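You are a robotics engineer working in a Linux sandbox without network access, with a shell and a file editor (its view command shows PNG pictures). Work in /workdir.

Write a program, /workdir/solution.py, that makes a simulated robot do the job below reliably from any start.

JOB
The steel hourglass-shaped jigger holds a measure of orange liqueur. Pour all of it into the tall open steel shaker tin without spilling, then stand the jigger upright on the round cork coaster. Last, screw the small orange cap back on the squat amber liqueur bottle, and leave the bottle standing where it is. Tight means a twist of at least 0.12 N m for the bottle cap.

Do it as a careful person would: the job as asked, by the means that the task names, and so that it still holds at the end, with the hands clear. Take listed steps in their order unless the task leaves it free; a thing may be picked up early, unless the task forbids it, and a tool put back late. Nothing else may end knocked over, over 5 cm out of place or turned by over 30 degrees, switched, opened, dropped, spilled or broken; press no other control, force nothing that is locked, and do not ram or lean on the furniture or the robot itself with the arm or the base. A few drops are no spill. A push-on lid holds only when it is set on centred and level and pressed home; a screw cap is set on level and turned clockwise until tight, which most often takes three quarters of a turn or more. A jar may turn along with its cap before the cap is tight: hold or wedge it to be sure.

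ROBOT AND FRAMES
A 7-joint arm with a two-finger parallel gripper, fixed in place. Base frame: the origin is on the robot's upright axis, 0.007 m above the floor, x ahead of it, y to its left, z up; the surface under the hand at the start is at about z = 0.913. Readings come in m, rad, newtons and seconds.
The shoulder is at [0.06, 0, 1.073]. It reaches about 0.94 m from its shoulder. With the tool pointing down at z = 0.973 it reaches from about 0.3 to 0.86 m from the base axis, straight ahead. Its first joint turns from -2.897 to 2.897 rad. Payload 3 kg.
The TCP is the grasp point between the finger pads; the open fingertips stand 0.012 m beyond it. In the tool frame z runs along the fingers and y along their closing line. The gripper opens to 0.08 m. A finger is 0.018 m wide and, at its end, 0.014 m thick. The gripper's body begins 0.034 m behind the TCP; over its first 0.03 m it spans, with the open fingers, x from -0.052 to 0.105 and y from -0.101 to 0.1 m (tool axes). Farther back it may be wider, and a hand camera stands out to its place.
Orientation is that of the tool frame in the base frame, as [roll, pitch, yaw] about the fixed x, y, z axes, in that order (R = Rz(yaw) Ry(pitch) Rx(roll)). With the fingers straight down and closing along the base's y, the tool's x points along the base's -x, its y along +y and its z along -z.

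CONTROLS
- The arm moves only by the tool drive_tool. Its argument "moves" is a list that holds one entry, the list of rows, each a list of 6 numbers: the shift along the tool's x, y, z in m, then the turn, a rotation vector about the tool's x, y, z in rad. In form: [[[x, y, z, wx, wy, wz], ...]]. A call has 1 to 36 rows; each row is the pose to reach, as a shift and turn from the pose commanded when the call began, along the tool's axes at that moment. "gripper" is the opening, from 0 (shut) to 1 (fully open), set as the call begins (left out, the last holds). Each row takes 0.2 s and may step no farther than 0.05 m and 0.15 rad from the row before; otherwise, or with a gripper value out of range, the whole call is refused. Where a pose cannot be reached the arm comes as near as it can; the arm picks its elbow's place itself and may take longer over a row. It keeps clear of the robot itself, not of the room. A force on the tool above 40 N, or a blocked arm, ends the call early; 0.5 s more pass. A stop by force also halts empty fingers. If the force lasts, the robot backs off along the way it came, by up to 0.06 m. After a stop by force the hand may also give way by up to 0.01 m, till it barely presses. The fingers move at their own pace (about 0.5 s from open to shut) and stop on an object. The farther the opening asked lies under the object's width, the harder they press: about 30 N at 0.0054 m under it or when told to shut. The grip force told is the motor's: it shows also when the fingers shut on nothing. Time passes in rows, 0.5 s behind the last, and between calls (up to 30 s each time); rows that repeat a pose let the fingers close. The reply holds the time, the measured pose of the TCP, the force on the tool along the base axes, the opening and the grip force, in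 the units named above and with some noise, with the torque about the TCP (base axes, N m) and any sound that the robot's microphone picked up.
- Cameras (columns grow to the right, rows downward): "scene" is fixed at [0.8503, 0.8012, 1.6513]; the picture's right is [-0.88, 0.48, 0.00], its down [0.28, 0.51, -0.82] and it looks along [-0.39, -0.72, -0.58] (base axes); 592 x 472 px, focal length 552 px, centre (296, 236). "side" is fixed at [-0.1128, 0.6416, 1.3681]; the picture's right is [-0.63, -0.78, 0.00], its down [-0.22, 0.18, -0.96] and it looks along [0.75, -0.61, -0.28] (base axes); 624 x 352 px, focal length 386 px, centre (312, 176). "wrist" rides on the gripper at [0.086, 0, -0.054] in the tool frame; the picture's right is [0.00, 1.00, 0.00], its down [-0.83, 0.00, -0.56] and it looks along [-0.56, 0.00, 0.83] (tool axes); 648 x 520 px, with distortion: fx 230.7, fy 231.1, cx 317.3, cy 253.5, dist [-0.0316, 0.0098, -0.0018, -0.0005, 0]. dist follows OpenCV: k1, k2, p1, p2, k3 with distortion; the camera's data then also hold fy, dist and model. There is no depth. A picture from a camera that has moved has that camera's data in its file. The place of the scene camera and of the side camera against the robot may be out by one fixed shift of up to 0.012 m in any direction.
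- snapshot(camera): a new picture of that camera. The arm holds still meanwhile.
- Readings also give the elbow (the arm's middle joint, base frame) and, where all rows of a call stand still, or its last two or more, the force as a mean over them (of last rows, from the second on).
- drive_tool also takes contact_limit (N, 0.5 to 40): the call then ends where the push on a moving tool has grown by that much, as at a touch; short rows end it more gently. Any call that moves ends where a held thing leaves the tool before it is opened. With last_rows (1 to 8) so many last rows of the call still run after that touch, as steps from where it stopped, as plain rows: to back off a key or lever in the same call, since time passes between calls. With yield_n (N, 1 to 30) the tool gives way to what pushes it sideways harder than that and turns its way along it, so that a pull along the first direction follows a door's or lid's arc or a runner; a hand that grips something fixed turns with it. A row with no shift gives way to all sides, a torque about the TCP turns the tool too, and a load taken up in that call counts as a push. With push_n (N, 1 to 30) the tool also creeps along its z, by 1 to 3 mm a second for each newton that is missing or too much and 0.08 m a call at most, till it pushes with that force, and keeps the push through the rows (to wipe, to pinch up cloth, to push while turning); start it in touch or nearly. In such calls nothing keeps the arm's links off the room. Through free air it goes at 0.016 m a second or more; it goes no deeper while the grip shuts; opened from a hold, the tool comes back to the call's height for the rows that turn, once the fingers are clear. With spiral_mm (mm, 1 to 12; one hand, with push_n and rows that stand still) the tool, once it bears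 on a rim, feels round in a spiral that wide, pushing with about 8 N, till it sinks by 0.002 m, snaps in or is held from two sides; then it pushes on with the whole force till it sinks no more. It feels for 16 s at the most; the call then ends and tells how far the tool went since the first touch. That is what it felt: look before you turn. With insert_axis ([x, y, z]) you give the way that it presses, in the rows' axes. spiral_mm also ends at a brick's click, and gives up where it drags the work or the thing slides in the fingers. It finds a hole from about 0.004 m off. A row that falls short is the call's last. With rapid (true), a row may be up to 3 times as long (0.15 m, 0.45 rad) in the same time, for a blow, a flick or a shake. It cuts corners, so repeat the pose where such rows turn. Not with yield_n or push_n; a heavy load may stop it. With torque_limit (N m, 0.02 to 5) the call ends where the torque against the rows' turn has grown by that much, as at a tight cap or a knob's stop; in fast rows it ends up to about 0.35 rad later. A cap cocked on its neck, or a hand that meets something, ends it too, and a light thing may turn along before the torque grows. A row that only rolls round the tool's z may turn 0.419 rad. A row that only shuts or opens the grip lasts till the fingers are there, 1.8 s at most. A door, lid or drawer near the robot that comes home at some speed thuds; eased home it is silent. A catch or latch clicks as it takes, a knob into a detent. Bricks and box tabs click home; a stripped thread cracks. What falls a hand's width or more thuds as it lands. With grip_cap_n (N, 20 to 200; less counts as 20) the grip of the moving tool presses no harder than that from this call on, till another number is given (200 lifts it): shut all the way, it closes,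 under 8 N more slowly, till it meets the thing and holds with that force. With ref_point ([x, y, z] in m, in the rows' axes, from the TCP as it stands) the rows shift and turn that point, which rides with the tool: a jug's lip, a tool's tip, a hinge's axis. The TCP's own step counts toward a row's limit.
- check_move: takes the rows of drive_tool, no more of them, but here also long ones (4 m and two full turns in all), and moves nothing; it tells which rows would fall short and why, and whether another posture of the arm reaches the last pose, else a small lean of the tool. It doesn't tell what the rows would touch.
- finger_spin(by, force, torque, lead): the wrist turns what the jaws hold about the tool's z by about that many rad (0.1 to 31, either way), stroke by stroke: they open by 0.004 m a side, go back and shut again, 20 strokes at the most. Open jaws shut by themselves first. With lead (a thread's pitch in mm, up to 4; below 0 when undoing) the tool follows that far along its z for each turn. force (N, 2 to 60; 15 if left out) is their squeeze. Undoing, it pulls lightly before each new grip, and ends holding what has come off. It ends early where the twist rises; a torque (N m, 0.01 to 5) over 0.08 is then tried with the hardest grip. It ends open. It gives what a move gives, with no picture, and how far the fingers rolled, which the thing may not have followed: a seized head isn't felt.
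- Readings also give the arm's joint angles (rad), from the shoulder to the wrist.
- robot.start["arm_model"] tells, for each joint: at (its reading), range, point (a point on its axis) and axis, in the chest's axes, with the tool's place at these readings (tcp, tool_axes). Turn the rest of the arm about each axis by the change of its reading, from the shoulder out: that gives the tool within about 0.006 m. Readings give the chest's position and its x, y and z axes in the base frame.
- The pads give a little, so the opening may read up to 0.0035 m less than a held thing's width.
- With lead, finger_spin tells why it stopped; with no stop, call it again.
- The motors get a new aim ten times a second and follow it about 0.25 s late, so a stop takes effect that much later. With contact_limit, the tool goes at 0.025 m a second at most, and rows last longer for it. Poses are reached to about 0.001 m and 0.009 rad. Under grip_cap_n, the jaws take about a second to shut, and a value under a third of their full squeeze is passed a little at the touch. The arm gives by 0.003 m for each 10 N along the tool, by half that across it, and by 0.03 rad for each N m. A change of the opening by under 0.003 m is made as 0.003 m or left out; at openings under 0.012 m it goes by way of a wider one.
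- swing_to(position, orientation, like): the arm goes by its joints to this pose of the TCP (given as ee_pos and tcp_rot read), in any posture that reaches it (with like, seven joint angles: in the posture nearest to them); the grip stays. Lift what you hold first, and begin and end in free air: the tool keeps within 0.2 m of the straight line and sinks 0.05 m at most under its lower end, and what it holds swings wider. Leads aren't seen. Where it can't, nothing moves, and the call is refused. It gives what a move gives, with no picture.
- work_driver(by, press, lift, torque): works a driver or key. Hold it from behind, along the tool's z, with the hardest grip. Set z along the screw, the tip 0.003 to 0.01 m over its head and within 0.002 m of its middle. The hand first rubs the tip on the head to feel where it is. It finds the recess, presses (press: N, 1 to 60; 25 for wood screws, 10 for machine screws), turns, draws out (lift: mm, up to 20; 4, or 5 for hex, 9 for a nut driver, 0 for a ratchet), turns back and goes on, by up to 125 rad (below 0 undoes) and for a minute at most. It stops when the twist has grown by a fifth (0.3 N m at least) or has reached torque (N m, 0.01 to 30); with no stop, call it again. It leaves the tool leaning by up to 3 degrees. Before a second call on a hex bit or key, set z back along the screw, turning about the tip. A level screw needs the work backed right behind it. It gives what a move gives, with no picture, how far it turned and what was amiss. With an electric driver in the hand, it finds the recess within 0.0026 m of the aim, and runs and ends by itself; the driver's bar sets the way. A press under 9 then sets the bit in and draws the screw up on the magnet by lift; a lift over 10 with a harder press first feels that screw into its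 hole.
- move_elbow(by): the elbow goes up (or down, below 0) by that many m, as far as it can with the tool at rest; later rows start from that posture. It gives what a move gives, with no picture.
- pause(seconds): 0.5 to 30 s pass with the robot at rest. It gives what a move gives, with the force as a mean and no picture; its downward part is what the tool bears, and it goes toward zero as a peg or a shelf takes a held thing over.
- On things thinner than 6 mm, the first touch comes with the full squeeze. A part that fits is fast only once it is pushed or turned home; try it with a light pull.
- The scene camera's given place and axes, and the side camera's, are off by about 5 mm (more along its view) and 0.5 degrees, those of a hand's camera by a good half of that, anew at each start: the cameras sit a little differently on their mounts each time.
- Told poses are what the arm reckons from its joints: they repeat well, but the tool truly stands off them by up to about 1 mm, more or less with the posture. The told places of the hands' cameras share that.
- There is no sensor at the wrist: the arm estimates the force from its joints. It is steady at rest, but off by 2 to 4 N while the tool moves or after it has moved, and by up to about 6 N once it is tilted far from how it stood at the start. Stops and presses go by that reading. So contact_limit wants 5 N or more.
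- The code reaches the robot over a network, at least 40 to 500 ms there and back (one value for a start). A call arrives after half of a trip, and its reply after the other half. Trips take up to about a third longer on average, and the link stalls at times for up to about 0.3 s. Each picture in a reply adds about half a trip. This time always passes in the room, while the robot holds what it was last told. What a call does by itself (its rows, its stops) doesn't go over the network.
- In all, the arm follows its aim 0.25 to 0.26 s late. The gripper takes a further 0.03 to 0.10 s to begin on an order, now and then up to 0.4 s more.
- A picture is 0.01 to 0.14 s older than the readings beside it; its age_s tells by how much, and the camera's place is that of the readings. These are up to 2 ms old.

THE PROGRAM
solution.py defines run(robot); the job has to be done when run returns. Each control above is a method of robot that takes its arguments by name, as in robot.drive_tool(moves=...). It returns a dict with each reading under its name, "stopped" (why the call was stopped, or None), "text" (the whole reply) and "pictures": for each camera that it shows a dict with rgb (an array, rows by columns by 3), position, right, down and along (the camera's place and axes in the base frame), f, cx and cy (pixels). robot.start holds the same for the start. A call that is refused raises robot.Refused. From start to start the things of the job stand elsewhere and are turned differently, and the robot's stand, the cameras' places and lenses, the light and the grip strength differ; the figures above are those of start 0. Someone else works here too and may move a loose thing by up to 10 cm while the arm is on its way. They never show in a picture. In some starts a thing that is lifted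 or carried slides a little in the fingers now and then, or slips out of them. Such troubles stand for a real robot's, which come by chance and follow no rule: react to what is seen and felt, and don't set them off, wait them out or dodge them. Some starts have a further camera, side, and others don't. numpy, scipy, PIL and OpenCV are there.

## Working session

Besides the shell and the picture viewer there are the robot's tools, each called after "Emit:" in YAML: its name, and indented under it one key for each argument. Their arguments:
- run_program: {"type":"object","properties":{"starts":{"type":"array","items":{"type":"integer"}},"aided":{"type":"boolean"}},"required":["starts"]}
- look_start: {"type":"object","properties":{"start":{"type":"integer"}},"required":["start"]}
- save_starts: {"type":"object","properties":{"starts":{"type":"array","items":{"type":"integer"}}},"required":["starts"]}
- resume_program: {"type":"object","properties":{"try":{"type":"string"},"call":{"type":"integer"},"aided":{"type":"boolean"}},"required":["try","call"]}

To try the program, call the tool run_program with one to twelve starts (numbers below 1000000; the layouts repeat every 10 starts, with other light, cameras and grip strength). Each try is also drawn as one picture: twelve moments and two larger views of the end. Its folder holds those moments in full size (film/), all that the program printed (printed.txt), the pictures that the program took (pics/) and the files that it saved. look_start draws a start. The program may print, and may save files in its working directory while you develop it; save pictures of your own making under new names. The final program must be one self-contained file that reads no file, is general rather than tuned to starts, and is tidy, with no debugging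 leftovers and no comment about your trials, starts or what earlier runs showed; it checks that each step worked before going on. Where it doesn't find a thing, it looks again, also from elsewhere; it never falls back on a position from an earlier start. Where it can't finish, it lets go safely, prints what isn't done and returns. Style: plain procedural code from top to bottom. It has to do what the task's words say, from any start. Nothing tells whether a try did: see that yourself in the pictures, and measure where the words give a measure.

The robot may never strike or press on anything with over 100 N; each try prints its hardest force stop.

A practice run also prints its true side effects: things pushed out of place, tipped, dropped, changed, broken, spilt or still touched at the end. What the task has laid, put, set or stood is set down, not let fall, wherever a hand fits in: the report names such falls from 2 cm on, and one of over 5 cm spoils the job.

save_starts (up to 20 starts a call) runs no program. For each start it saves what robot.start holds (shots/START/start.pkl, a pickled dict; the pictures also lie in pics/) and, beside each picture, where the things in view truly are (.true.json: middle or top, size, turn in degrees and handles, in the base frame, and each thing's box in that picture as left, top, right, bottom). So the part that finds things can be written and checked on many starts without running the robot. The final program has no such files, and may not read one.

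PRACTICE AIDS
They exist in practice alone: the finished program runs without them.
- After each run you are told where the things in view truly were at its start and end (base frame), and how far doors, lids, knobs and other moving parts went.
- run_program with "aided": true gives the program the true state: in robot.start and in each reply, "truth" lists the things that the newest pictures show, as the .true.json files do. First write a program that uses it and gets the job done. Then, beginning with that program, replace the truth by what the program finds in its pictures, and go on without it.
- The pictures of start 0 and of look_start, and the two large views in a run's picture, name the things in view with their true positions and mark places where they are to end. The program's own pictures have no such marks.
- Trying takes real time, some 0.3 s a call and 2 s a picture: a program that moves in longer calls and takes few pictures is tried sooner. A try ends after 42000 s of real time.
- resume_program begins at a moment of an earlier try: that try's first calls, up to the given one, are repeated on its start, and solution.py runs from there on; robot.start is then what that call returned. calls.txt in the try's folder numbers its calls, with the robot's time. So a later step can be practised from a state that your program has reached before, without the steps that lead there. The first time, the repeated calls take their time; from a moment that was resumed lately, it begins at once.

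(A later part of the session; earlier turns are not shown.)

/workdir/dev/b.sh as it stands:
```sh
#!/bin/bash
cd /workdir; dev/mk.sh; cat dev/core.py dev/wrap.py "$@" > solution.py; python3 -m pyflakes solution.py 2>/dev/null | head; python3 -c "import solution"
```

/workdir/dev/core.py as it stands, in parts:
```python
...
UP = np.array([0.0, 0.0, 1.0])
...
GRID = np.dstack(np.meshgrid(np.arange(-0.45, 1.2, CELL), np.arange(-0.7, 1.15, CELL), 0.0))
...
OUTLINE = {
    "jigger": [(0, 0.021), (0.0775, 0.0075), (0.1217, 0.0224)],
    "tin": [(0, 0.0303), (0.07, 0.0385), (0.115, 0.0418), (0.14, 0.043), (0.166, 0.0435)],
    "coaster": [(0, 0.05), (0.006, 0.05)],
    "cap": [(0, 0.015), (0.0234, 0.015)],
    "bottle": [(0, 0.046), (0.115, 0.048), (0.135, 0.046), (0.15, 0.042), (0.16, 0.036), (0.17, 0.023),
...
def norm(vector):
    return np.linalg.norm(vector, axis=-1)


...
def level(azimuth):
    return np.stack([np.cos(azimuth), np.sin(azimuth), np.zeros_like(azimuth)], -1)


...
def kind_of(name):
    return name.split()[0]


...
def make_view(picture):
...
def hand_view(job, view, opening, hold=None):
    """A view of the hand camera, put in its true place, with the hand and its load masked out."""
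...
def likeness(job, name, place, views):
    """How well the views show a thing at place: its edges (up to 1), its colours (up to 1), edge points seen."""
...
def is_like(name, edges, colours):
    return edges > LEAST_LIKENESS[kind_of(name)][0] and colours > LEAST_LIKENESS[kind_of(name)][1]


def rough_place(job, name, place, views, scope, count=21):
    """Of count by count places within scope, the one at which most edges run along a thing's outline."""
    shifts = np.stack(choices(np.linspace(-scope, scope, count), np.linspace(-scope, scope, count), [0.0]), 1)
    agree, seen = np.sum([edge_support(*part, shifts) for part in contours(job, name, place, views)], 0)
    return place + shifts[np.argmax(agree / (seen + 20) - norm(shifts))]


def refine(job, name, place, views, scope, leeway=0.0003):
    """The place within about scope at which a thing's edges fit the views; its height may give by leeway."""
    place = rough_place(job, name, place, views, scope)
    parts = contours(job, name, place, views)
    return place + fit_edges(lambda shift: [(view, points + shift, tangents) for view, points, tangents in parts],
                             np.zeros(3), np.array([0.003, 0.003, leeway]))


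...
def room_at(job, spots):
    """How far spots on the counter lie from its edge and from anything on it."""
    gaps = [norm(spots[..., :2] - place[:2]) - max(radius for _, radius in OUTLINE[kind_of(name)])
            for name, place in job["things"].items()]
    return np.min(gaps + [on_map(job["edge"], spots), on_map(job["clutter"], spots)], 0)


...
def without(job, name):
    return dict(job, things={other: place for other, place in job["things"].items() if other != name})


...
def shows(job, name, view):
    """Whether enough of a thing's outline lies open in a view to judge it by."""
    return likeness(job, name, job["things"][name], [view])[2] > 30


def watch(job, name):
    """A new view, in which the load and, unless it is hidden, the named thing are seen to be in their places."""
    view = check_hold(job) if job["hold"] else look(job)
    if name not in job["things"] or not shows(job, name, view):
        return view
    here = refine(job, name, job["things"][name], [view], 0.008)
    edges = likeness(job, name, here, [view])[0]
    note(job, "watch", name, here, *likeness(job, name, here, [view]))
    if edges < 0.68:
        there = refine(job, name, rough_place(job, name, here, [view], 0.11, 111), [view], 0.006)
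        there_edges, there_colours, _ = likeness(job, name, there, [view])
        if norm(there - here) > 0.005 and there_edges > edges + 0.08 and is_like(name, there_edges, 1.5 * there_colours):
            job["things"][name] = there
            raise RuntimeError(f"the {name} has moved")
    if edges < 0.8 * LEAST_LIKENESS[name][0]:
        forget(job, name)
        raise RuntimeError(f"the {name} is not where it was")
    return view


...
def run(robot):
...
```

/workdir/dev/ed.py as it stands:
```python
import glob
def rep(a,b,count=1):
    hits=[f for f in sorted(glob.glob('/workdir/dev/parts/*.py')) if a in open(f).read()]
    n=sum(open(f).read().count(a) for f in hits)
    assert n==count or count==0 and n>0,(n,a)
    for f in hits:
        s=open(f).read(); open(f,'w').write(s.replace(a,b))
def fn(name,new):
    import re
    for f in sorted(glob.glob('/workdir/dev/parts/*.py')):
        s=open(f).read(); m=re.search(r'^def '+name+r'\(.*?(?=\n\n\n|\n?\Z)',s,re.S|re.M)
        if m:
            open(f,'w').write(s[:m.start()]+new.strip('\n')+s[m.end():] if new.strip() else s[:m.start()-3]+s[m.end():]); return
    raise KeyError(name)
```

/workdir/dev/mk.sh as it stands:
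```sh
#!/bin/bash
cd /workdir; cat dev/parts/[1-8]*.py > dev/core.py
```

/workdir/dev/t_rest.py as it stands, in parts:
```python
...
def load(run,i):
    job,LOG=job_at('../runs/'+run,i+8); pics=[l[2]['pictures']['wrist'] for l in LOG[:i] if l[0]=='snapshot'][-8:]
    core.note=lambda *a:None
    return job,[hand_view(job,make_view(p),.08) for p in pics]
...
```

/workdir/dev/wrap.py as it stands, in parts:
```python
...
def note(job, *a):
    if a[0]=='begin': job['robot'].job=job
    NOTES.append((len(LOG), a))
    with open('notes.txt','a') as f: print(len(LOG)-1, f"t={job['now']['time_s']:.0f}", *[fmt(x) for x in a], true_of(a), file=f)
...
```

```bash
cd /workdir/dev; export OMP_NUM_THREADS=1 OPENBLAS_NUM_THREADS=1; cat > t_watch2.py <<'E'
from data import *
from core import *
import core, multiprocessing as mp
def one(run):
    LOG,NOTES=pickle.load(open(run+'/log.pkl','rb')); g=np.random.default_rng(1); out=[]; core.note=lambda *a:None; cnt={}
    for i,a in NOTES:
        if a[0]!='watch' or LOG[i-1][0]!='snapshot': continue
        name=a[1]; cnt[name]=cnt.get(name,0)+1
        if cnt[name]>9 or name!='jigger': continue
        job=dict(LOG[i-1][3]); view=hand_view(job,make_view(LOG[i-1][2]['pictures']['wrist']),job['now']['opening'],job['hold']); P=job['things'][name]
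        for d in (0,.02,.05,.09):
            j=dict(job,things=dict(job['things'])); j['things'][name]=P+d*level(g.uniform(0,7))
            if not shows(j,name,view): continue
            here=refine(j,name,j['things'][name],[view],.008); e,c,s=likeness(j,name,here,[view])
            there = refine(j, name, rough_place(j, name, here, [view], 0.11, 111), [view], 0.006)
            out.append((run[-11:],i-1,d,norm(here-a[2]),e,c,s,norm(there-a[2]),*likeness(j,name,there,[view]),job['full'],norm(view['pos']-P)))
    return out
R=sum(mp.Pool(2).map(one,sorted(glob.glob('../runs/024_*')+glob.glob('../runs/018_*'))),[]); pickle.dump(R,open('/tmp/w2.pkl','wb'))
f=lambda r:print(*[round(float(x),3) if not isinstance(x,(str,int)) else x for x in r])
print('unmoved, other place'); [f(r) for r in R if r[2]==0 and r[7]>.005]
print('moved, wrong'); [f(r) for r in R if r[2]>0 and r[7]>.006]
print('right', np.percentile([r[8] for r in R if r[7]<.006],[0,5,10,25,50,75]), np.percentile([r[10] for r in R if r[7]<.006],[0,5,10,25,50,75]))
print('here when moved', np.percentile([r[4] for r in R if r[3]>.006],[25,50,75,90,95,100]))
E
python3 t_watch2.py
```

```text
unmoved, other place
018_start60 22 0 0.0 0.315 0.965 101.819 0.03 0.366 0.366 86.426 True 0.621
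018_start68 25 0 0.0 0.345 0.411 50.25 0.044 0.347 0.684 129.0 True 0.609
018_start68 27 0 0.004 0.204 0.749 93.062 0.036 0.318 0.949 156.0 True 0.471
024_start78 24 0 0.0 0.362 0.531 100.0 0.086 0.893 0.979 60.0 True 0.599
024_start78 26 0 0.0 0.413 0.479 99.0 0.081 0.751 0.411 78.0 True 0.481
moved, wrong
018_start60 22 0.02 0.001 0.32 0.964 100.48 0.03 0.366 0.363 86.426 True 0.621
018_start60 22 0.05 0.042 0.435 0.24 91.62 0.03 0.366 0.362 86.426 True 0.621
018_start60 28 0.09 0.091 0.139 0.287 33.959 0.092 0.574 0.5 15.219 True 0.203
018_start60 30 0.05 0.055 0.082 0.5 31.179 0.075 0.354 0.5 12.843 True 0.176
018_start61 25 0.09 0.078 0.075 0.022 159.0 0.214 0.619 0.5 31.443 True 0.604
018_start61 29 0.09 0.094 0.042 0.169 52.782 0.137 0.197 0.049 116.0 True 0.246
018_start62 24 0.09 0.099 0.256 0.067 85.0 0.107 0.514 0.261 63.0 True 0.601
018_start63 32 0.09 0.085 0.202 0.636 39.728 0.085 0.202 0.635 39.719 True 0.171
018_start63 65 0.09 0.095 0.163 0.5 67.873 0.071 0.187 0.5 28.0 0.0 0.243
018_start64 23 0.09 0.087 0.046 0.023 158.0 0.163 0.526 0.5 48.988 True 0.603
018_start64 27 0.09 0.09 -0.004 0.232 55.701 0.106 0.219 0.169 80.844 True 0.244
018_start68 25 0.02 0.023 0.219 0.921 95.344 0.044 0.348 0.687 129.0 True 0.609
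018_start68 25 0.05 0.06 0.133 0.7 138.0 0.044 0.347 0.684 129.0 True 0.609
018_start68 25 0.09 0.106 0.06 0.023 144.612 0.086 0.618 0.022 80.0 True 0.609
018_start68 27 0.02 0.01 0.195 0.593 77.688 0.036 0.318 0.949 156.0 True 0.471
018_start68 27 0.05 0.045 0.131 0.025 42.156 0.143 0.626 0.5 14.406 True 0.471
018_start68 27 0.09 0.097 0.034 0.024 141.111 0.036 0.297 0.762 157.0 True 0.471
018_start68 29 0.09 0.089 0.201 0.028 84.242 0.094 0.513 0.5 21.725 True 0.248
018_start68 31 0.09 0.098 0.197 0.039 113.0 0.098 0.198 0.039 113.0 True 0.204
018_start68 35 0.09 0.079 0.054 0.048 108.0 0.12 0.197 0.066 72.0 True 0.174
018_start68 76 0.09 0.091 0.025 0.5 91.375 0.071 0.274 0.5 34.0 0.0 0.246
024_start70 25 0.09 0.088 0.317 0.02 93.0 0.093 0.362 0.02 94.0 True 0.43
024_start70 29 0.09 0.087 0.129 0.342 31.396 0.092 0.562 0.5 14.562 True 0.198
024_start70 33 0.09 0.09 0.005 0.406 87.001 0.075 0.407 0.5 11.0 True 0.172
024_start72 24 0.09 0.097 0.274 0.063 93.0 0.106 0.592 0.5 49.0 True 0.625
024_start72 34 0.09 0.089 0.118 0.057 123.0 0.081 0.254 0.056 129.0 True 0.168
024_start72 64 0.09 0.101 0.075 0.5 82.803 0.073 0.316 0.5 39.0 0.0 0.239
024_start73 31 0.09 0.095 0.111 0.687 62.0 0.045 0.153 0.635 40.194 True 0.198
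024_start73 35 0.05 0.058 0.116 0.723 88.457 0.059 0.118 0.723 88.902 True 0.168
024_start73 35 0.09 0.091 0.051 0.152 71.936 0.096 0.081 0.189 71.75 True 0.168
024_start73 66 0.09 0.093 0.126 0.5 61.498 0.108 0.354 0.5 97.744 0.0 0.238
024_start74 23 0.02 0.03 0.295 0.15 123.0 0.026 0.346 0.237 122.0 True 0.604
024_start74 23 0.05 0.047 0.077 0.026 118.0 0.153 0.443 0.5 98.28 True 0.604
024_start74 23 0.09 0.097 0.035 0.034 160.0 0.153 0.443 0.5 98.233 True 0.604
024_start74 27 0.09 0.099 0.132 0.076 83.707 0.098 0.157 0.072 81.648 True 0.243
024_start75 23 0.02 0.031 0.353 0.296 129.0 0.036 0.32 0.26 130.0 True 0.608
024_start76 27 0.09 0.094 0.114 0.021 120.406 0.132 0.544 0.5 17.0 True 0.491
024_start76 29 0.09 0.097 0.153 0.09 48.66 0.059 0.113 0.024 84.0 True 0.243
024_start76 31 0.09 0.091 0.143 0.042 83.062 0.106 0.256 0.045 120.508 True 0.198
024_start76 35 0.05 0.058 0.113 0.051 73.891 0.045 0.262 0.043 133.262 True 0.17
024_start77 30 0.09 0.094 0.086 0.329 107.633 0.097 0.276 0.78 100.0 True 0.202
024_start78 24 0.02 0.008 0.168 0.383 98.0 0.086 0.893 0.979 60.0 True 0.599
024_start78 24 0.05 0.04 0.164 0.173 92.0 0.086 0.893 0.979 60.0 True 0.599
024_start78 24 0.09 0.098 0.02 0.02 100.0 0.086 0.893 0.979 60.0 True 0.599
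024_start78 26 0.02 0.022 0.021 0.363 115.0 0.081 0.743 0.41 78.0 True 0.481
024_start78 26 0.05 0.043 0.08 0.02 98.0 0.081 0.748 0.41 78.0 True 0.481
024_start78 28 0.09 0.095 0.122 0.031 88.562 0.082 0.22 0.11 75.504 True 0.241
024_start78 30 0.09 0.098 0.184 0.04 126.531 0.099 0.171 0.04 127.031 True 0.198
024_start78 32 0.05 0.043 0.058 0.26 160.0 0.051 0.209 0.805 138.321 True 0.17
024_start78 32 0.09 0.093 0.026 0.053 147.0 0.099 0.085 0.054 162.0 True 0.17
024_start78 34 0.05 0.043 0.291 0.046 110.078 0.043 0.292 0.046 110.287 True 0.17
024_start79 33 0.09 0.082 0.209 0.573 41.05 0.082 0.209 0.577 41.044 True 0.172
024_start80 27 0.09 0.092 0.025 0.377 114.531 0.093 0.32 0.054 45.219 True 0.242
024_start81 24 0.09 0.089 0.046 0.022 157.0 0.214 0.716 0.5 25.483 True 0.599
right [0.307 0.372 0.409 0.464 0.513 0.581] [ 30.     39.     76.344 110.125 149.125 162.   ]
here when moved [0.067 0.113 0.158 0.222 0.274 0.435]
```

```bash
cd /workdir/dev; export OMP_NUM_THREADS=1 OPENBLAS_NUM_THREADS=1; cat > p.py <<'E'
from ed import *
fn('peaks','''
def vacant(job, name, places):
    """Which places leave a thing room beside the other known things. Anything may stand on the coaster."""
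    free = np.ones(np.shape(places)[:-1], bool)
    for other, place in job["things"].items():
        if other != name and "coaster" not in (name, other):
            free &= norm(places - place) > OUTLINE[kind_of(other)][0][1] + OUTLINE[kind_of(name)][0][1] - 0.005
    return free


def peaks(job, name, votes, count=5):
    """The vacant places on the counter with most votes for a thing, apart from each other."""
    grid, places = GRID + job["counter"] * UP, []
    votes = votes * vacant(job, name, grid)
    for _ in range(count):
        places.append(grid[np.unravel_index(np.argmax(votes), votes.shape)])
        votes[norm(grid - places[-1]) < OUTLINE[kind_of(name)][0][1] + 0.005] = 0
    return places
''')
rep('''        there_edges, there_colours, _ = likeness(job, name, there, [view])
        if norm(there - here) > 0.005 and there_edges > edges + 0.08 and is_like(name, there_edges, 1.5 * there_colours):
''','''        there_edges, colours, seen = likeness(job, name, there, [view])
        better = there_edges > max(edges, 0.27) + 0.08 and seen > 30 and is_like(name, there_edges, 1.5 * colours)
        if better and norm(there - here) > 0.005 and vacant(job, name, there):
''')
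E
python3 p.py; ./b.sh; time python3 t_watch.py
```

```text
jigger Counter({'ok': 121}) Counter({'moved': 386, 'gone': 36, 'ok': 15, 'wrong': 2}) [0.03  0.01  0.01  0.092 0.023 0.023 0.009 0.058 0.042 0.03  0.006 0.03  0.007 0.05  0.092]
tin Counter({'ok': 37}) Counter({'moved': 138}) []
coaster Counter({'ok': 31}) Counter({'moved': 79, 'gone': 6}) []
cap Counter({'ok': 126}) Counter({'moved': 417, 'gone': 39, 'ok': 15, 'wrong': 1}) [0.012 0.012 0.101 0.049 0.101 0.098 0.099 0.095 0.01  0.094 0.016 0.096 0.032 0.011 0.058]
bottle Counter({'ok': 69}) Counter({'moved': 255, 'ok': 6, 'gone': 5, 'wrong': 3}) [0.01  0.011 0.096 0.016 0.097 0.016]
real	4m19.280s
user	7m45.066s
sys	0m33.207s
```

```bash
cd /workdir/dev; cat > f_move.py <<'E'

# practice harness: shifts the belief of things after the first survey
real_take=take; MOVED=[]
def shift_belief(job,name,g):
    for _ in range(200):
        p=job['things'][name]+g.uniform(.03,.1)*level(g.uniform(0,7))
        if room_at(without(job,name),p)>OUTLINE[name][0][1]+.02: break
    note(job,'FAKE',name,job['things'][name],p); job['things'][name]=p
def take(job,name,target):
    if name not in MOVED:
        MOVED.append(name); g=np.random.default_rng(int(job['counter']*1e7)+len(MOVED))
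        shift_belief(job,str(g.choice(['jigger','tin','coaster'] if name=='jigger' else ['cap','bottle'])),g)
    return real_take(job,name,target)
E
./b.sh dev/f_move.py
```

```text
(no output)
```

Emit:
run_program:
  starts: [70,71,72,73,74,75,76,77,78,79]
  aided: true

```text
start 70: the program ran to its end; ended at 315 s after 164 calls; force stops 0; side effects: none; picture: runs/025_start70/film.png
truly, at the start (base frame, m): jigger middle [0.756, 0.281, 0.984], turned -111.0 degrees; shaker tin middle [0.602, 0.198, 1.006], turned 163.0 degrees; coaster top [0.427, 0.254, 0.929], turned 160.0 degrees; orange liqueur bottle middle [0.747, -0.028, 1.032], turned -75.0 degrees
truly, at the end (base frame, m): jigger middle [0.474, 0.308, 0.984], turned -43.0 degrees; shaker tin middle [0.602, 0.198, 1.006], turned 163.0 degrees; coaster top [0.426, 0.253, 0.929], turned 160.0 degrees; orange liqueur bottle middle [0.747, -0.028, 1.032], turned -75.0 degrees; shaker cap middle [0.588, 0.421, 1.009], turned 135.0 degrees; martini glass middle [0.383, 0.454, 1.006], turned 115.0 degrees
Trouble: the coaster is not where it was.
Trouble: the coaster is not found.
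Trouble: the coaster is not found.
Trouble: the coaster is not found.
Trouble: the coaster is not found.
Trouble: the coaster is not found.
Trouble: the coaster is not found.
Trouble: the coaster is not found.
Trouble: the coaster is not found.
Trouble: the coaster is not found.
Not done: the jigger does not stand on the coaster; the cap is not tight on the bottle.

start 71: the program ran to its end; ended at 699 s after 428 calls; force stops 0; side effects: none; picture: runs/025_start71/film.png
truly, at the start (base frame, m): jigger middle [0.308, 0.548, 0.987], turned -10.0 degrees; shaker tin middle [0.632, 0.456, 1.009], turned -160.0 degrees; coaster top [0.267, 0.701, 0.932], turned 139.0 degrees; orange liqueur bottle middle [0.315, 0.27, 1.035], turned -162.0 degrees; bottle pourer middle [0.442, 0.314, 1.299], turned -178.0 degrees; pint glass middle [0.634, 0.119, 1.001], turned 92.0 degrees; mezcal bottle middle [0.442, 0.314, 1.101], turned -178.0 degrees; ice cube middle [0.441, -0.096, 1.015], turned 28.0 degrees; ice cube middle [0.401, -0.076, 1.015], turned 106.0 degrees; ice cube middle [0.438, -0.095, 0.991], turned 53.0 degrees; ice cube middle [0.403, -0.121, 1.015], turned 121.0 degrees; lime juice glass middle [0.396, 0.044, 0.962], turned 92.0 degrees; ice cube middle [0.443, -0.142, 1.015], turned -33.0 degrees; ice cube middle [0.398, -0.078, 0.991], turned 72.0 degrees; ice cube middle [0.363, -0.099, 1.015], turned 153.0 degrees; ice cube middle [0.442, -0.138, 0.991], turned -31.0 degrees
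truly, at the end (base frame, m): jigger middle [0.263, 0.699, 0.993], turned 33.0 degrees; shaker tin middle [0.632, 0.456, 1.009], turned -160.0 degrees; coaster top [0.267, 0.701, 0.932], turned 139.0 degrees; orange liqueur bottle middle [0.315, 0.269, 1.035], turned -162.0 degrees; bottle pourer middle [0.442, 0.314, 1.299], turned -178.0 degrees; bottle cap middle [0.315, 0.269, 1.136], turned -46.0 degrees; mezcal bottle middle [0.442, 0.314, 1.101], turned -178.0 degrees
Trouble: the tin has moved.
Trouble: the bottle has moved.
Done.

start 72: the program ran to its end; ended at 685 s after 461 calls; force stops 0; side effects: none; picture: runs/025_start72/film.png
truly, at the start (base frame, m): jigger middle [0.656, 0.132, 0.988], turned 29.0 degrees; shaker tin middle [0.683, 0.297, 1.01], turned -41.0 degrees; coaster top [0.472, 0.363, 0.933], turned -136.0 degrees; orange liqueur bottle middle [0.784, 0.18, 1.036], turned -81.0 degrees
truly, at the end (base frame, m): jigger middle [0.471, 0.364, 0.994], turned 59.0 degrees; shaker tin middle [0.683, 0.297, 1.01], turned -41.0 degrees; coaster top [0.472, 0.363, 0.933], turned -136.0 degrees; orange liqueur bottle middle [0.785, 0.187, 1.036], turned -81.0 degrees; bottle pourer middle [0.895, 0.108, 1.3], turned -135.0 degrees; bottle cap middle [0.785, 0.187, 1.136], turned 92.0 degrees
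Trouble: the tin has moved.
Trouble: the bottle has moved.
Done.

start 73: the program ran to its end; ended at 809 s after 477 calls; force stops 0; side effects: none; picture: runs/025_start73/film.png
truly, at the start (base frame, m): jigger middle [0.636, 0.067, 0.98], turned -145.0 degrees; shaker tin middle [0.853, 0.293, 1.002], turned -165.0 degrees; coaster top [0.468, 0.213, 0.925], turned -84.0 degrees; orange liqueur bottle middle [0.735, -0.056, 1.028], turned 113.0 degrees; martini glass middle [0.379, 0.425, 1.001], turned 116.0 degrees; shaker cap middle [0.585, 0.395, 1.004], turned 136.0 degrees; martini glass middle [0.456, 0.512, 1.001], turned -64.0 degrees
truly, at the end (base frame, m): jigger middle [0.466, 0.213, 0.986], turned -110.0 degrees; shaker tin middle [0.853, 0.293, 1.002], turned -165.0 degrees; coaster top [0.468, 0.213, 0.925], turned -84.0 degrees; orange liqueur bottle middle [0.737, -0.055, 1.028], turned 114.0 degrees; bottle cap middle [0.737, -0.055, 1.128], turned 80.0 degrees; bottle pourer middle [0.868, 0.019, 1.292], turned -134.0 degrees
Trouble: the tin has moved.
Trouble: the cap has moved.
Done.

start 74: the program ran to its end; ended at 721 s after 476 calls; force stops 0; side effects: none; picture: runs/025_start74/film.png
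truly, at the start (base frame, m): jigger middle [0.616, 0.257, 0.989], turned 46.0 degrees; shaker tin middle [0.894, 0.363, 1.011], turned 105.0 degrees; coaster top [0.505, 0.382, 0.934], turned -82.0 degrees; orange liqueur bottle middle [0.849, -0.023, 1.037], turned -91.0 degrees
truly, at the end (base frame, m): jigger middle [0.503, 0.375, 0.995], turned 93.0 degrees; shaker tin middle [0.894, 0.363, 1.011], turned 105.0 degrees; coaster top [0.505, 0.382, 0.934], turned -82.0 degrees; orange liqueur bottle middle [0.847, -0.023, 1.037], turned -95.0 degrees; bottle pourer middle [0.889, 0.124, 1.301], turned -133.0 degrees; bottle cap middle [0.847, -0.023, 1.137], turned -7.0 degrees
Trouble: the coaster has moved.
Trouble: the cap has moved.
Done.

start 75: the program ran to its end; ended at 879 s after 571 calls; force stops 0; side effects: none; picture: runs/025_start75/film.png
truly, at the start (base frame, m): jigger middle [0.682, 0.095, 0.98], turned 61.0 degrees; shaker tin middle [0.769, 0.387, 1.002], turned -26.0 degrees; coaster top [0.458, 0.318, 0.925], turned -27.0 degrees; orange liqueur bottle middle [0.836, 0.238, 1.028], turned -68.0 degrees
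truly, at the end (base frame, m): jigger middle [0.457, 0.318, 0.986], turned 106.0 degrees; shaker tin middle [0.769, 0.387, 1.002], turned -26.0 degrees; coaster top [0.458, 0.318, 0.925], turned -27.0 degrees; orange liqueur bottle middle [0.834, 0.239, 1.028], turned -74.0 degrees; bottle pourer middle [0.878, 0.074, 1.291], turned -133.0 degrees; bottle cap middle [0.834, 0.239, 1.128], turned 31.0 degrees
Trouble: the coaster has moved.
Trouble: the cap was awkward to take and has been put down anew.
Done.

start 76: the program ran to its end; ended at 734 s after 451 calls; force stops 0; side effects: none; picture: runs/025_start76/film.png
truly, at the start (base frame, m): jigger middle [0.553, 0.247, 0.978], turned -129.0 degrees; shaker tin middle [0.773, 0.473, 1.0], turned -1.0 degrees; coaster top [0.494, 0.353, 0.923], turned 32.0 degrees; orange liqueur bottle middle [0.768, 0.042, 1.026], turned 143.0 degrees; bottle pourer middle [0.924, 0.134, 1.29], turned -128.0 degrees
truly, at the end (base frame, m): jigger middle [0.494, 0.351, 0.984], turned -130.0 degrees; shaker tin middle [0.773, 0.473, 1.0], turned -1.0 degrees; coaster top [0.494, 0.353, 0.923], turned 32.0 degrees; orange liqueur bottle middle [0.769, 0.042, 1.026], turned 142.0 degrees; bottle cap middle [0.769, 0.042, 1.127], turned 33.0 degrees; bottle pourer middle [0.924, 0.134, 1.29], turned -128.0 degrees
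Trouble: the coaster has moved.
Trouble: the bottle has moved.
Done.

start 77: the program ran to its end; ended at 873 s after 529 calls; force stops 0; side effects: none; picture: runs/025_start77/film.png
truly, at the start (base frame, m): jigger middle [0.36, 0.468, 0.985], turned 94.0 degrees; shaker tin middle [0.689, 0.241, 1.007], turned 43.0 degrees; coaster top [0.407, 0.604, 0.93], turned -94.0 degrees; orange liqueur bottle middle [0.378, 0.294, 1.033], turned 65.0 degrees
truly, at the end (base frame, m): jigger middle [0.407, 0.605, 0.991], turned 163.0 degrees; shaker tin middle [0.689, 0.241, 1.007], turned 43.0 degrees; coaster top [0.407, 0.604, 0.93], turned -94.0 degrees; orange liqueur bottle middle [0.381, 0.292, 1.033], turned 67.0 degrees; bottle pourer middle [0.524, 0.161, 1.297], turned -178.0 degrees; bottle cap middle [0.381, 0.292, 1.134], turned 5.0 degrees; mezcal bottle middle [0.524, 0.161, 1.099], turned -178.0 degrees
Trouble: the coaster is not where it was.
Trouble: the coaster is not found.
Trouble: there is no clear way to the coaster with this grip.
Trouble: the cap has moved.
Done.

start 78: the program ran to its end; ended at 900 s after 518 calls; force stops 0; side effects: none; picture: runs/025_start78/film.png
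truly, at the start (base frame, m): jigger middle [0.535, 0.398, 0.988], turned -47.0 degrees; shaker tin middle [0.785, 0.224, 1.01], turned 128.0 degrees; coaster top [0.427, 0.343, 0.933], turned -145.0 degrees; orange liqueur bottle middle [0.727, 0.049, 1.036], turned -41.0 degrees
truly, at the end (base frame, m): jigger middle [0.426, 0.343, 0.994], turned -155.0 degrees; shaker tin middle [0.785, 0.224, 1.01], turned 128.0 degrees; coaster top [0.427, 0.343, 0.933], turned -145.0 degrees; orange liqueur bottle middle [0.728, 0.051, 1.036], turned -40.0 degrees; bottle cap middle [0.728, 0.051, 1.137], turned 50.0 degrees; bottle pourer middle [0.881, 0.133, 1.3], turned -129.0 degrees
Trouble: the coaster has moved.
Trouble: the cap has moved.
Done.

start 79: the program ran to its end; ended at 848 s after 573 calls; force stops 0; side effects: none; picture: runs/025_start79/film.png
truly, at the start (base frame, m): jigger middle [0.484, 0.145, 0.975], turned -32.0 degrees; shaker tin middle [0.74, 0.225, 0.997], turned -35.0 degrees; coaster top [0.466, 0.319, 0.92], turned 123.0 degrees; orange liqueur bottle middle [0.715, -0.017, 1.023], turned 68.0 degrees
truly, at the end (base frame, m): jigger middle [0.464, 0.32, 0.981], turned 11.0 degrees; shaker tin middle [0.74, 0.225, 0.997], turned -35.0 degrees; coaster top [0.466, 0.319, 0.92], turned 123.0 degrees; orange liqueur bottle middle [0.716, -0.016, 1.023], turned 66.0 degrees; bottle cap middle [0.716, -0.016, 1.124], turned 65.0 degrees; bottle pourer middle [0.836, 0.049, 1.287], turned -133.0 degrees
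Trouble: the coaster is not where it was.
Trouble: the cap has moved.
Done.
```

```bash
cd /workdir; grep -v ' hold \| twist ' runs/025_start70/notes.txt | cut -c1-330 | sed -n '10,60p'; echo; grep -v ' hold \| twist ' runs/025_start77/notes.txt | cut -c1-330 | sed -n '10,60p'; cat dev/v_call.py
```

```text
19 t=21 find jigger ((0.53 1.00 [0.7568 0.2815 0.9228]) (0.12 0.99 [ 1.1685 -0.2704  0.9235]) (0.0427 0.99 [ 1.1689 -0.3093  0.9234])) 
19 t=21 find pint ((0.50 0.50 [1.1395 0.0275 0.9236]) (0.12 0.50 [ 1.0425 -0.0555  0.9234]) (0.18 0.50 [ 1.0943 -0.2794  0.9237])) 
19 t=21 things {'coaster': array([0.4263, 0.2537, 0.9235]), 'tin': array([0.6003, 0.197 , 0.9235]), 'bottle': array([ 0.7487, -0.0288,  0.9235]), 'mezcal': array([0.8654, 0.0382, 0.9235]), 'cap': array([0.6777, 0.315 , 0.9231]), 'strainer': array([0.5886, 0.421 , 0.9229]), 'martini': array([0.3843, 0.4536, 0.9232]), 'martini 2':
19 t=21 FAKE coaster [0.4263 0.2537 0.9235] [0.4504 0.3151 0.9235] 
19 t=21 grip jigger 8.45 10.29 0.48 [ 0.6397  0.577   0.043   1.4856 -1.198   1.2859 -1.1572] 
19 t=21 grip jigger 8.56 10.19 0.48 [ 0.1783  0.6873  0.6956  1.4729 -1.5231  1.5291 -1.1151] 
19 t=21 grip jigger 8.77 12.78 0.48 [ 1.114   0.5446 -0.5931  1.668  -1.0033  0.9183 -1.2379] 
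24 t=49 watch jigger [0.7588 0.2829 0.9228] 0.47 0.98 99.00 TRUE [0.756, 0.281, 0.984] 0
26 t=52 watch jigger [0.7563 0.2806 0.9227] 0.42 0.98 97.00 TRUE [0.756, 0.281, 0.984] 0
28 t=55 watch jigger [0.7558 0.2804 0.9227] 0.50 0.98 157.00 TRUE [0.756, 0.281, 0.984] 0
28 t=55 shift jigger [0.756  0.2802 0.922 ] [-0.0008 -0.0013 -0.0008] [0. 0. 1.] TRUE [0.756, 0.281, 0.984] 0
30 t=58 watch jigger [0.7558 0.2803 0.9222] 0.63 0.98 90.00 TRUE [0.756, 0.281, 0.984] 0
30 t=58 shift jigger [0.7559 0.2803 0.9222] [-0.0001  0.      0.0001] [0. 0. 1.] TRUE [0.756, 0.281, 0.984] 0
32 t=61 watch jigger [0.7557 0.2809 0.922 ] 0.80 0.98 34.19 TRUE [0.756, 0.281, 0.984] 0
32 t=61 shift jigger [0.756  0.2803 0.9217] [ 0.0001  0.     -0.0004] [0. 0. 1.] TRUE [0.756, 0.281, 0.984] 0
34 t=63 watch jigger [0.7557 0.2804 0.9216] 0.82 0.98 35.00 TRUE [0.756, 0.281, 0.984] 0
39 t=69 carry tin 7.30 ([0.7646 0.2766 1.0528] [0.6918 0.3191 1.1516] [0.5906 0.2765 1.1929]) 
43 t=77 watch tin [0.6008 0.1972 0.923 ] 0.64 0.97 85.78 TRUE [0.602, 0.198, 1.006] 0
45 t=81 shift tin [0.6008 0.1972 0.923 ] [ 0.0005  0.0002 -0.0004] [0. 0. 1.] TRUE [0.602, 0.198, 1.006] 0
47 t=85 watch tin [0.6024 0.1958 0.9218] 0.78 0.97 69.00 TRUE [0.602, 0.198, 1.006] 0
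47 t=85 shift tin [0.6011 0.1972 0.9232] [ 0.0003 -0.      0.0002] [0. 0. 1.] TRUE [0.602, 0.198, 1.006] 0
51 t=100 carry coaster 11.56 ([0.4759 0.301  1.1744] [0.4534 0.3151 1.1399] [0.4607 0.3079 1.1389] [0.4608 0.3188 1.1342] [0.4796 0.1753 1.0838] [0.4489 0.3142 1.0279]) 
61 t=122 watch coaster [0.456  0.3111 0.9235] 0.0375 0.23 41.50 TRUE [0.427, 0.254, 0.926] 0
61 t=122 TROUBLE the coaster is not where it was 
70 t=141 find coaster ((0.23 0.95 [0.4617 0.6734 0.9235]) (0.44 0.50 [0.4284 0.6273 0.9235]) (0.15 0.98 [0.4041 0.7242 0.9235])) 
72 t=147 find coaster ((0.26 0.97 [0.4617 0.6622 0.9235]) (0.40 0.50 [0.428  0.6277 0.9235]) (0.0566 0.99 [0.4083 0.7214 0.9234])) 
72 t=147 TROUBLE the coaster is not found 
79 t=158 find coaster ((0.18 0.98 [0.4404 0.6825 0.9235]) (0.22 0.99 [0.3009 0.662  0.9235]) (0.46 0.50 [0.4313 0.6244 0.9235])) 
81 t=162 find coaster ((0.18 0.98 [0.4404 0.6825 0.9235]) (0.22 0.99 [0.3009 0.662  0.9235]) (0.46 0.50 [0.4313 0.6244 0.9235])) 
81 t=162 TROUBLE the coaster is not found 
88 t=173 find coaster ((0.24 0.94 [0.4607 0.6639 0.9235]) (0.73 0.50 [ 0.7506 -0.0314  0.9235]) (0.16 0.98 [0.4035 0.7279 0.9235])) 
90 t=179 find coaster ((0.27 0.97 [0.4611 0.663  0.9235]) (0.43 0.50 [0.4276 0.6266 0.9235]) (0.0602 0.99 [0.4172 0.7056 0.9235])) 
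90 t=179 TROUBLE the coaster is not found 
97 t=190 find coaster ((0.26 0.98 [0.4615 0.6625 0.9235]) (0.22 0.99 [0.2997 0.6619 0.9235]) (0.48 0.50 [0.4314 0.6252 0.9235])) 
99 t=194 find coaster ((0.26 0.98 [0.4615 0.6625 0.9235]) (0.22 0.99 [0.2997 0.6619 0.9235]) (0.48 0.50 [0.4314 0.6252 0.9235])) 
99 t=194 TROUBLE the coaster is not found 
106 t=205 find coaster ((0.20 0.93 [0.4621 0.6738 0.9235]) (0.73 0.50 [ 0.7504 -0.0317  0.9234]) (0.14 0.98 [0.4048 0.7251 0.9235])) 
108 t=211 find coaster ((0.23 0.96 [0.4618 0.6598 0.9235]) (0.38 0.50 [0.4281 0.6299 0.9235]) (0.0792 0.99 [0.4056 0.7174 0.9235])) 
108 t=211 TROUBLE the coaster is not found 
115 t=222 find coaster ((0.21 0.99 [0.448  0.6745 0.9235]) (0.21 0.99 [0.3025 0.6622 0.9235]) (0.43 0.50 [0.4316 0.6251 0.9235])) 
117 t=225 find coaster ((0.21 0.99 [0.448  0.6745 0.9235]) (0.21 0.99 [0.3025 0.6622 0.9235]) (0.43 0.50 [0.4316 0.6251 0.9235])) 
117 t=225 TROUBLE the coaster is not found 
124 t=236 find coaster ((0.22 0.95 [0.4617 0.6738 0.9235]) (0.73 0.50 [ 0.7507 -0.0321  0.9235]) (0.16 0.89 [0.4233 0.6397 0.9235])) 
126 t=243 find coaster ((0.20 0.97 [0.4481 0.6756 0.9235]) (0.39 0.50 [0.4279 0.6294 0.9235]) (0.0772 0.99 [0.4042 0.7173 0.9235])) 
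126 t=243 TROUBLE the coaster is not found 
133 t=254 find coaster ((0.20 0.99 [0.4468 0.6763 0.9235]) (0.20 0.99 [0.2944 0.6627 0.9235]) (0.43 0.50 [0.4312 0.6257 0.9235])) 
135 t=257 find coaster ((0.20 0.99 [0.4468 0.6763 0.9235]) (0.20 0.99 [0.2944 0.6627 0.9235]) (0.43 0.50 [0.4312 0.6257 0.9235])) 
135 t=257 TROUBLE the coaster is not found 
142 t=268 find coaster ((0.24 0.96 [0.4619 0.6737 0.9235]) (0.13 0.91 [0.4231 0.6412 0.9235]) (0.73 0.50 [ 0.751  -0.0315  0.9234])) 
144 t=275 find coaster ((0.26 0.98 [0.4619 0.6751 0.9235]) (0.38 0.50 [0.4276 0.6291 0.9235]) (0.0952 0.99 [0.4168 0.7064 0.9235])) 
144 t=275 TROUBLE the coaster is not found 

18 t=24 find jigger ((0.52 0.94 [0.3599 0.4669 0.9233]) (-0.0432 0.94 [ 0.7502 -0.2972  0.9237]) (0.15 0.97 [ 0.5195 -0.2265  0.9237])) 
18 t=24 find pint ((0.72 0.50 [ 0.7121 -0.0377  0.9238]) (0.24 0.50 [ 0.4891 -0.2101  0.9236]) (0.17 0.50 [ 0.3964 -0.3032  0.9237])) 
18 t=24 things {'coaster': array([0.4068, 0.6014, 0.9236]), 'tin': array([0.69  , 0.2396, 0.9237]), 'bottle': array([0.3784, 0.2927, 0.9237]), 'mezcal': array([0.5228, 0.1599, 0.9237]), 'cap': array([0.5791, 0.4886, 0.9236]), 'strainer': array([0.5881, 0.626 , 0.9232]), 'martini': array([0.4627, 0.7903, 0.9231]), 'martini 2': ar
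18 t=24 FAKE coaster [0.4068 0.6014 0.9236] [0.4491 0.6593 0.9236] 
18 t=24 grip jigger 4.87 8.41 0.10 [ 2.0629  0.664  -0.7466  1.7207 -0.8199  1.7086 -0.9434] 
18 t=24 grip jigger 4.96 6.27 0.10 [ 1.4899  0.7728 -0.1178  1.298  -0.9366  2.1801 -0.8606] 
18 t=24 grip jigger 5.03 6.34 0.10 [ 1.4774  0.535  -0.0139  1.686  -1.1001  1.958  -0.7983] 
21 t=49 REFUSED swing_to it found no way there; nothing moved 
24 t=54 watch jigger [0.3586 0.4681 0.9233] 0.82 0.95 32.22 TRUE [0.36, 0.468, 0.985] 0
26 t=56 watch jigger [0.359  0.4676 0.9233] 0.48 0.95 97.00 TRUE [0.36, 0.468, 0.985] 0
28 t=60 watch jigger [0.3596 0.468  0.9232] 0.54 0.96 162.00 TRUE [0.36, 0.468, 0.985] 0
28 t=60 shift jigger [0.3597 0.4676 0.9221] [-0.0002  0.0007 -0.0012] [0. 0. 1.] TRUE [0.36, 0.468, 0.985] 0
30 t=64 watch jigger [0.3599 0.4671 0.9215] 0.55 0.96 162.00 TRUE [0.36, 0.468, 0.985] 0
30 t=64 shift jigger [0.36   0.467  0.9213] [ 0.0004 -0.0005 -0.0008] [0. 0. 1.] TRUE [0.36, 0.468, 0.985] 0
32 t=67 watch jigger [0.3597 0.4679 0.9219] 0.49 0.91 142.53 TRUE [0.36, 0.468, 0.985] 0
32 t=67 shift jigger [0.36   0.4671 0.9214] [-0.      0.0001  0.0001] [0. 0. 1.] TRUE [0.36, 0.468, 0.985] 0
34 t=69 watch jigger [0.3597 0.4679 0.922 ] 0.52 0.94 142.94 TRUE [0.36, 0.468, 0.985] 0
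39 t=76 carry tin 6.60 ([0.5075 0.4231 1.1632] [0.6637 0.3152 1.1917]) 
41 t=82 watch tin [0.6909 0.2375 0.9232] 0.79 0.92 86.76 TRUE [0.689, 0.241, 1.007] 0
43 t=87 shift tin [0.6909 0.2375 0.9232] [ 0.0009 -0.0021 -0.0005] [0. 0. 1.] TRUE [0.689, 0.241, 1.007] 0
45 t=91 watch tin [0.6892 0.2385 0.923 ] 0.86 0.63 52.12 TRUE [0.689, 0.241, 1.007] 0
45 t=91 shift tin [0.6892 0.2384 0.923 ] [-0.0017  0.0009 -0.0002] [0. 0. 1.] TRUE [0.689, 0.241, 1.007] 0
50 t=107 carry coaster 9.97 ([0.3964 0.4721 1.0717] [0.4119 0.5149 1.0611] [0.4454 0.6583 1.0281]) 
54 t=120 watch coaster [0.4551 0.6679 0.9237] 0.0709 0.0261 59.08 TRUE [0.407, 0.604, 0.927] 0
54 t=120 TROUBLE the coaster is not where it was 
63 t=139 find coaster ((0.32 0.95 [0.6803 0.8947 0.9236]) (0.15 0.98 [0.5827 0.9368 0.9237]) (0.13 0.97 [0.6597 0.9769 0.9237])) 
63 t=139 find coaster ((0.32 0.95 [0.6803 0.8947 0.9236]) (0.15 0.98 [0.5827 0.9368 0.9237]) (0.13 0.97 [0.6597 0.9769 0.9237])) 
63 t=139 TROUBLE the coaster is not found 
68 t=146 find coaster ((0.50 0.94 [0.6806 0.8932 0.9236]) (0.19 0.99 [0.6623 0.973  0.9236]) (0.25 0.80 [0.6319 0.9189 0.9237])) 
68 t=146 carry coaster inf () 
68 t=146 carry counter 4.17 ([0.4293 0.5143 1.2423] [0.4285 0.4774 1.0224]) 
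75 t=159 STOPPED stopped in row 10: the force on the tool changed by as much as was asked; the commanded pose now lies on the row's line, as far along as the tool got 
76 t=162 STOPPED stopped in row 5: the force on the tool changed by as much as was asked; the commanded pose now lies on the row's line, as far along as the tool got 
76 t=164 touched [ 0.0001 -0.0001  0.0001] 
82 t=172 TROUBLE there is no clear way to the coaster with this grip 
106 t=208 gone cap (0.78 0.98 919.00) 
106 t=208 gone coaster (0.25 0.94 285.53) 
106 t=208 find coaster ((0.80 0.97 [0.4069 0.6024 0.9226]) (0.32 0.93 [0.3758 0.8748 0.9237]) (0.19 0.99 [0.3668 1.0666 0.9237])) 
106 t=208 rest jigger ((0.52 ([0.4305 0.4761 0.9229] [0. 0. 1.])) (0.18 ([0.4649 1.0803 0.9238] [0. 0. 1.])) (0.11 ([0.4729 1.0972 0.9239] [0. 0. 1.])) (0.0817 ([-0.1988  0.47    0.9237] [0. 0. 1.]))) 
106 t=208 rest cap ((0.93 [0. 0. 1.] [0.579  0.49   0.9367]) (0.54 [0.766  0.6428 0.    ] [0.5685 0.4725 0.9367]) (0.61 [-0. -0. -1.] [ 0.677  -0.1225  0.9367]) (0.37 [0.5   0.866 0.   ] [0.6665 1.092  0.9367]) (0.47 [1. 0. 0.] [0.558  0.49   0.9367]) (0.50 [-0. -0. -1.] [0.4005 0.4865 0.9367]) (0.35 [-0. -0. -1.] [ 0.7645 -0.16
106 t=208 things {'tin': array([0.6904, 0.2398, 0.923 ]), 'bottle': array([0.3788, 0.2931, 0.9237]), 'mezcal': array([0.5234, 0.16  , 0.9237]), 'strainer': array([0.5884, 0.6264, 0.9232]), 'martini': array([0.463 , 0.7907, 0.9231]), 'martini 2': array([0.5789, 0.7986, 0.9228]), 'pint': array([ 0.7126, -0.0375,  0.9238]), 'coaste
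106 t=208 grip jigger 0.94 4.40 0.22 [ 2.1963  0.3302 -0.9415  2.1428 -1.2639  1.1801 -0.8591] 
106 t=208 grip jigger 1.00 4.37 0.22 [ 1.3251  0.2072  0.0022  2.1321 -1.4352  1.3941 -0.8181] 
106 t=208 grip jigger 1.00 4.42 0.22 [ 1.7616  0.3343 -0.4626  1.9997 -1.2218  1.4104 -0.8648] 
110 t=243 watch jigger [0.4305 0.4765 0.922 ] 0.48 0.50 99.00 TRUE [0.43, 0.477, 0.985] 0
112 t=246 watch jigger [0.4309 0.4768 0.9219] 0.41 0.50 159.00 TRUE [0.43, 0.477, 0.985] 0
114 t=249 watch jigger [0.4304 0.4765 0.9221] 0.55 0.50 163.00 TRUE [0.43, 0.477, 0.985] 0
114 t=249 shift jigger [0.4308 0.4765 0.9215] [ 0.0006 -0.0001 -0.0006] [0. 0. 1.] TRUE [0.43, 0.477, 0.985] 0
116 t=253 watch jigger [0.4299 0.4767 0.9218] 0.53 0.50 161.00 TRUE [0.43, 0.477, 0.985] 0
116 t=253 shift jigger [0.4313 0.4764 0.9212] [ 0.0005 -0.     -0.0003] [0. 0. 1.] TRUE [0.43, 0.477, 0.985] 0
118 t=256 watch jigger [0.4297 0.4767 0.922 ] 0.55 0.50 111.69 TRUE [0.43, 0.477, 0.985] 0
from data import *
import cv2
ims=[]
for a in sys.argv[1:]:
    run,idx=a.split(':'); LOG,_=pickle.load(open('../runs/'+run+'/log.pkl','rb'))
    for i in idx.split(','):
        i=max(j for j in range(int(i)+1) if LOG[j][0]=='snapshot')
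        im=cv2.resize(np.ascontiguousarray(LOG[i][2]['pictures']['wrist']['rgb'][...,::-1]),None,fx=.72,fy=.72,interpolation=cv2.INTER_AREA); cv2.putText(im,f'{run} {i}',(5,365),0,.6,(0,0,255),2); ims.append(im)
while len(ims)%3: ims.append(ims[0]*0)
cv2.imwrite('/tmp/v.png',np.vstack([np.hstack(ims[i:i+3]) for i in range(0,len(ims),3)]))
```

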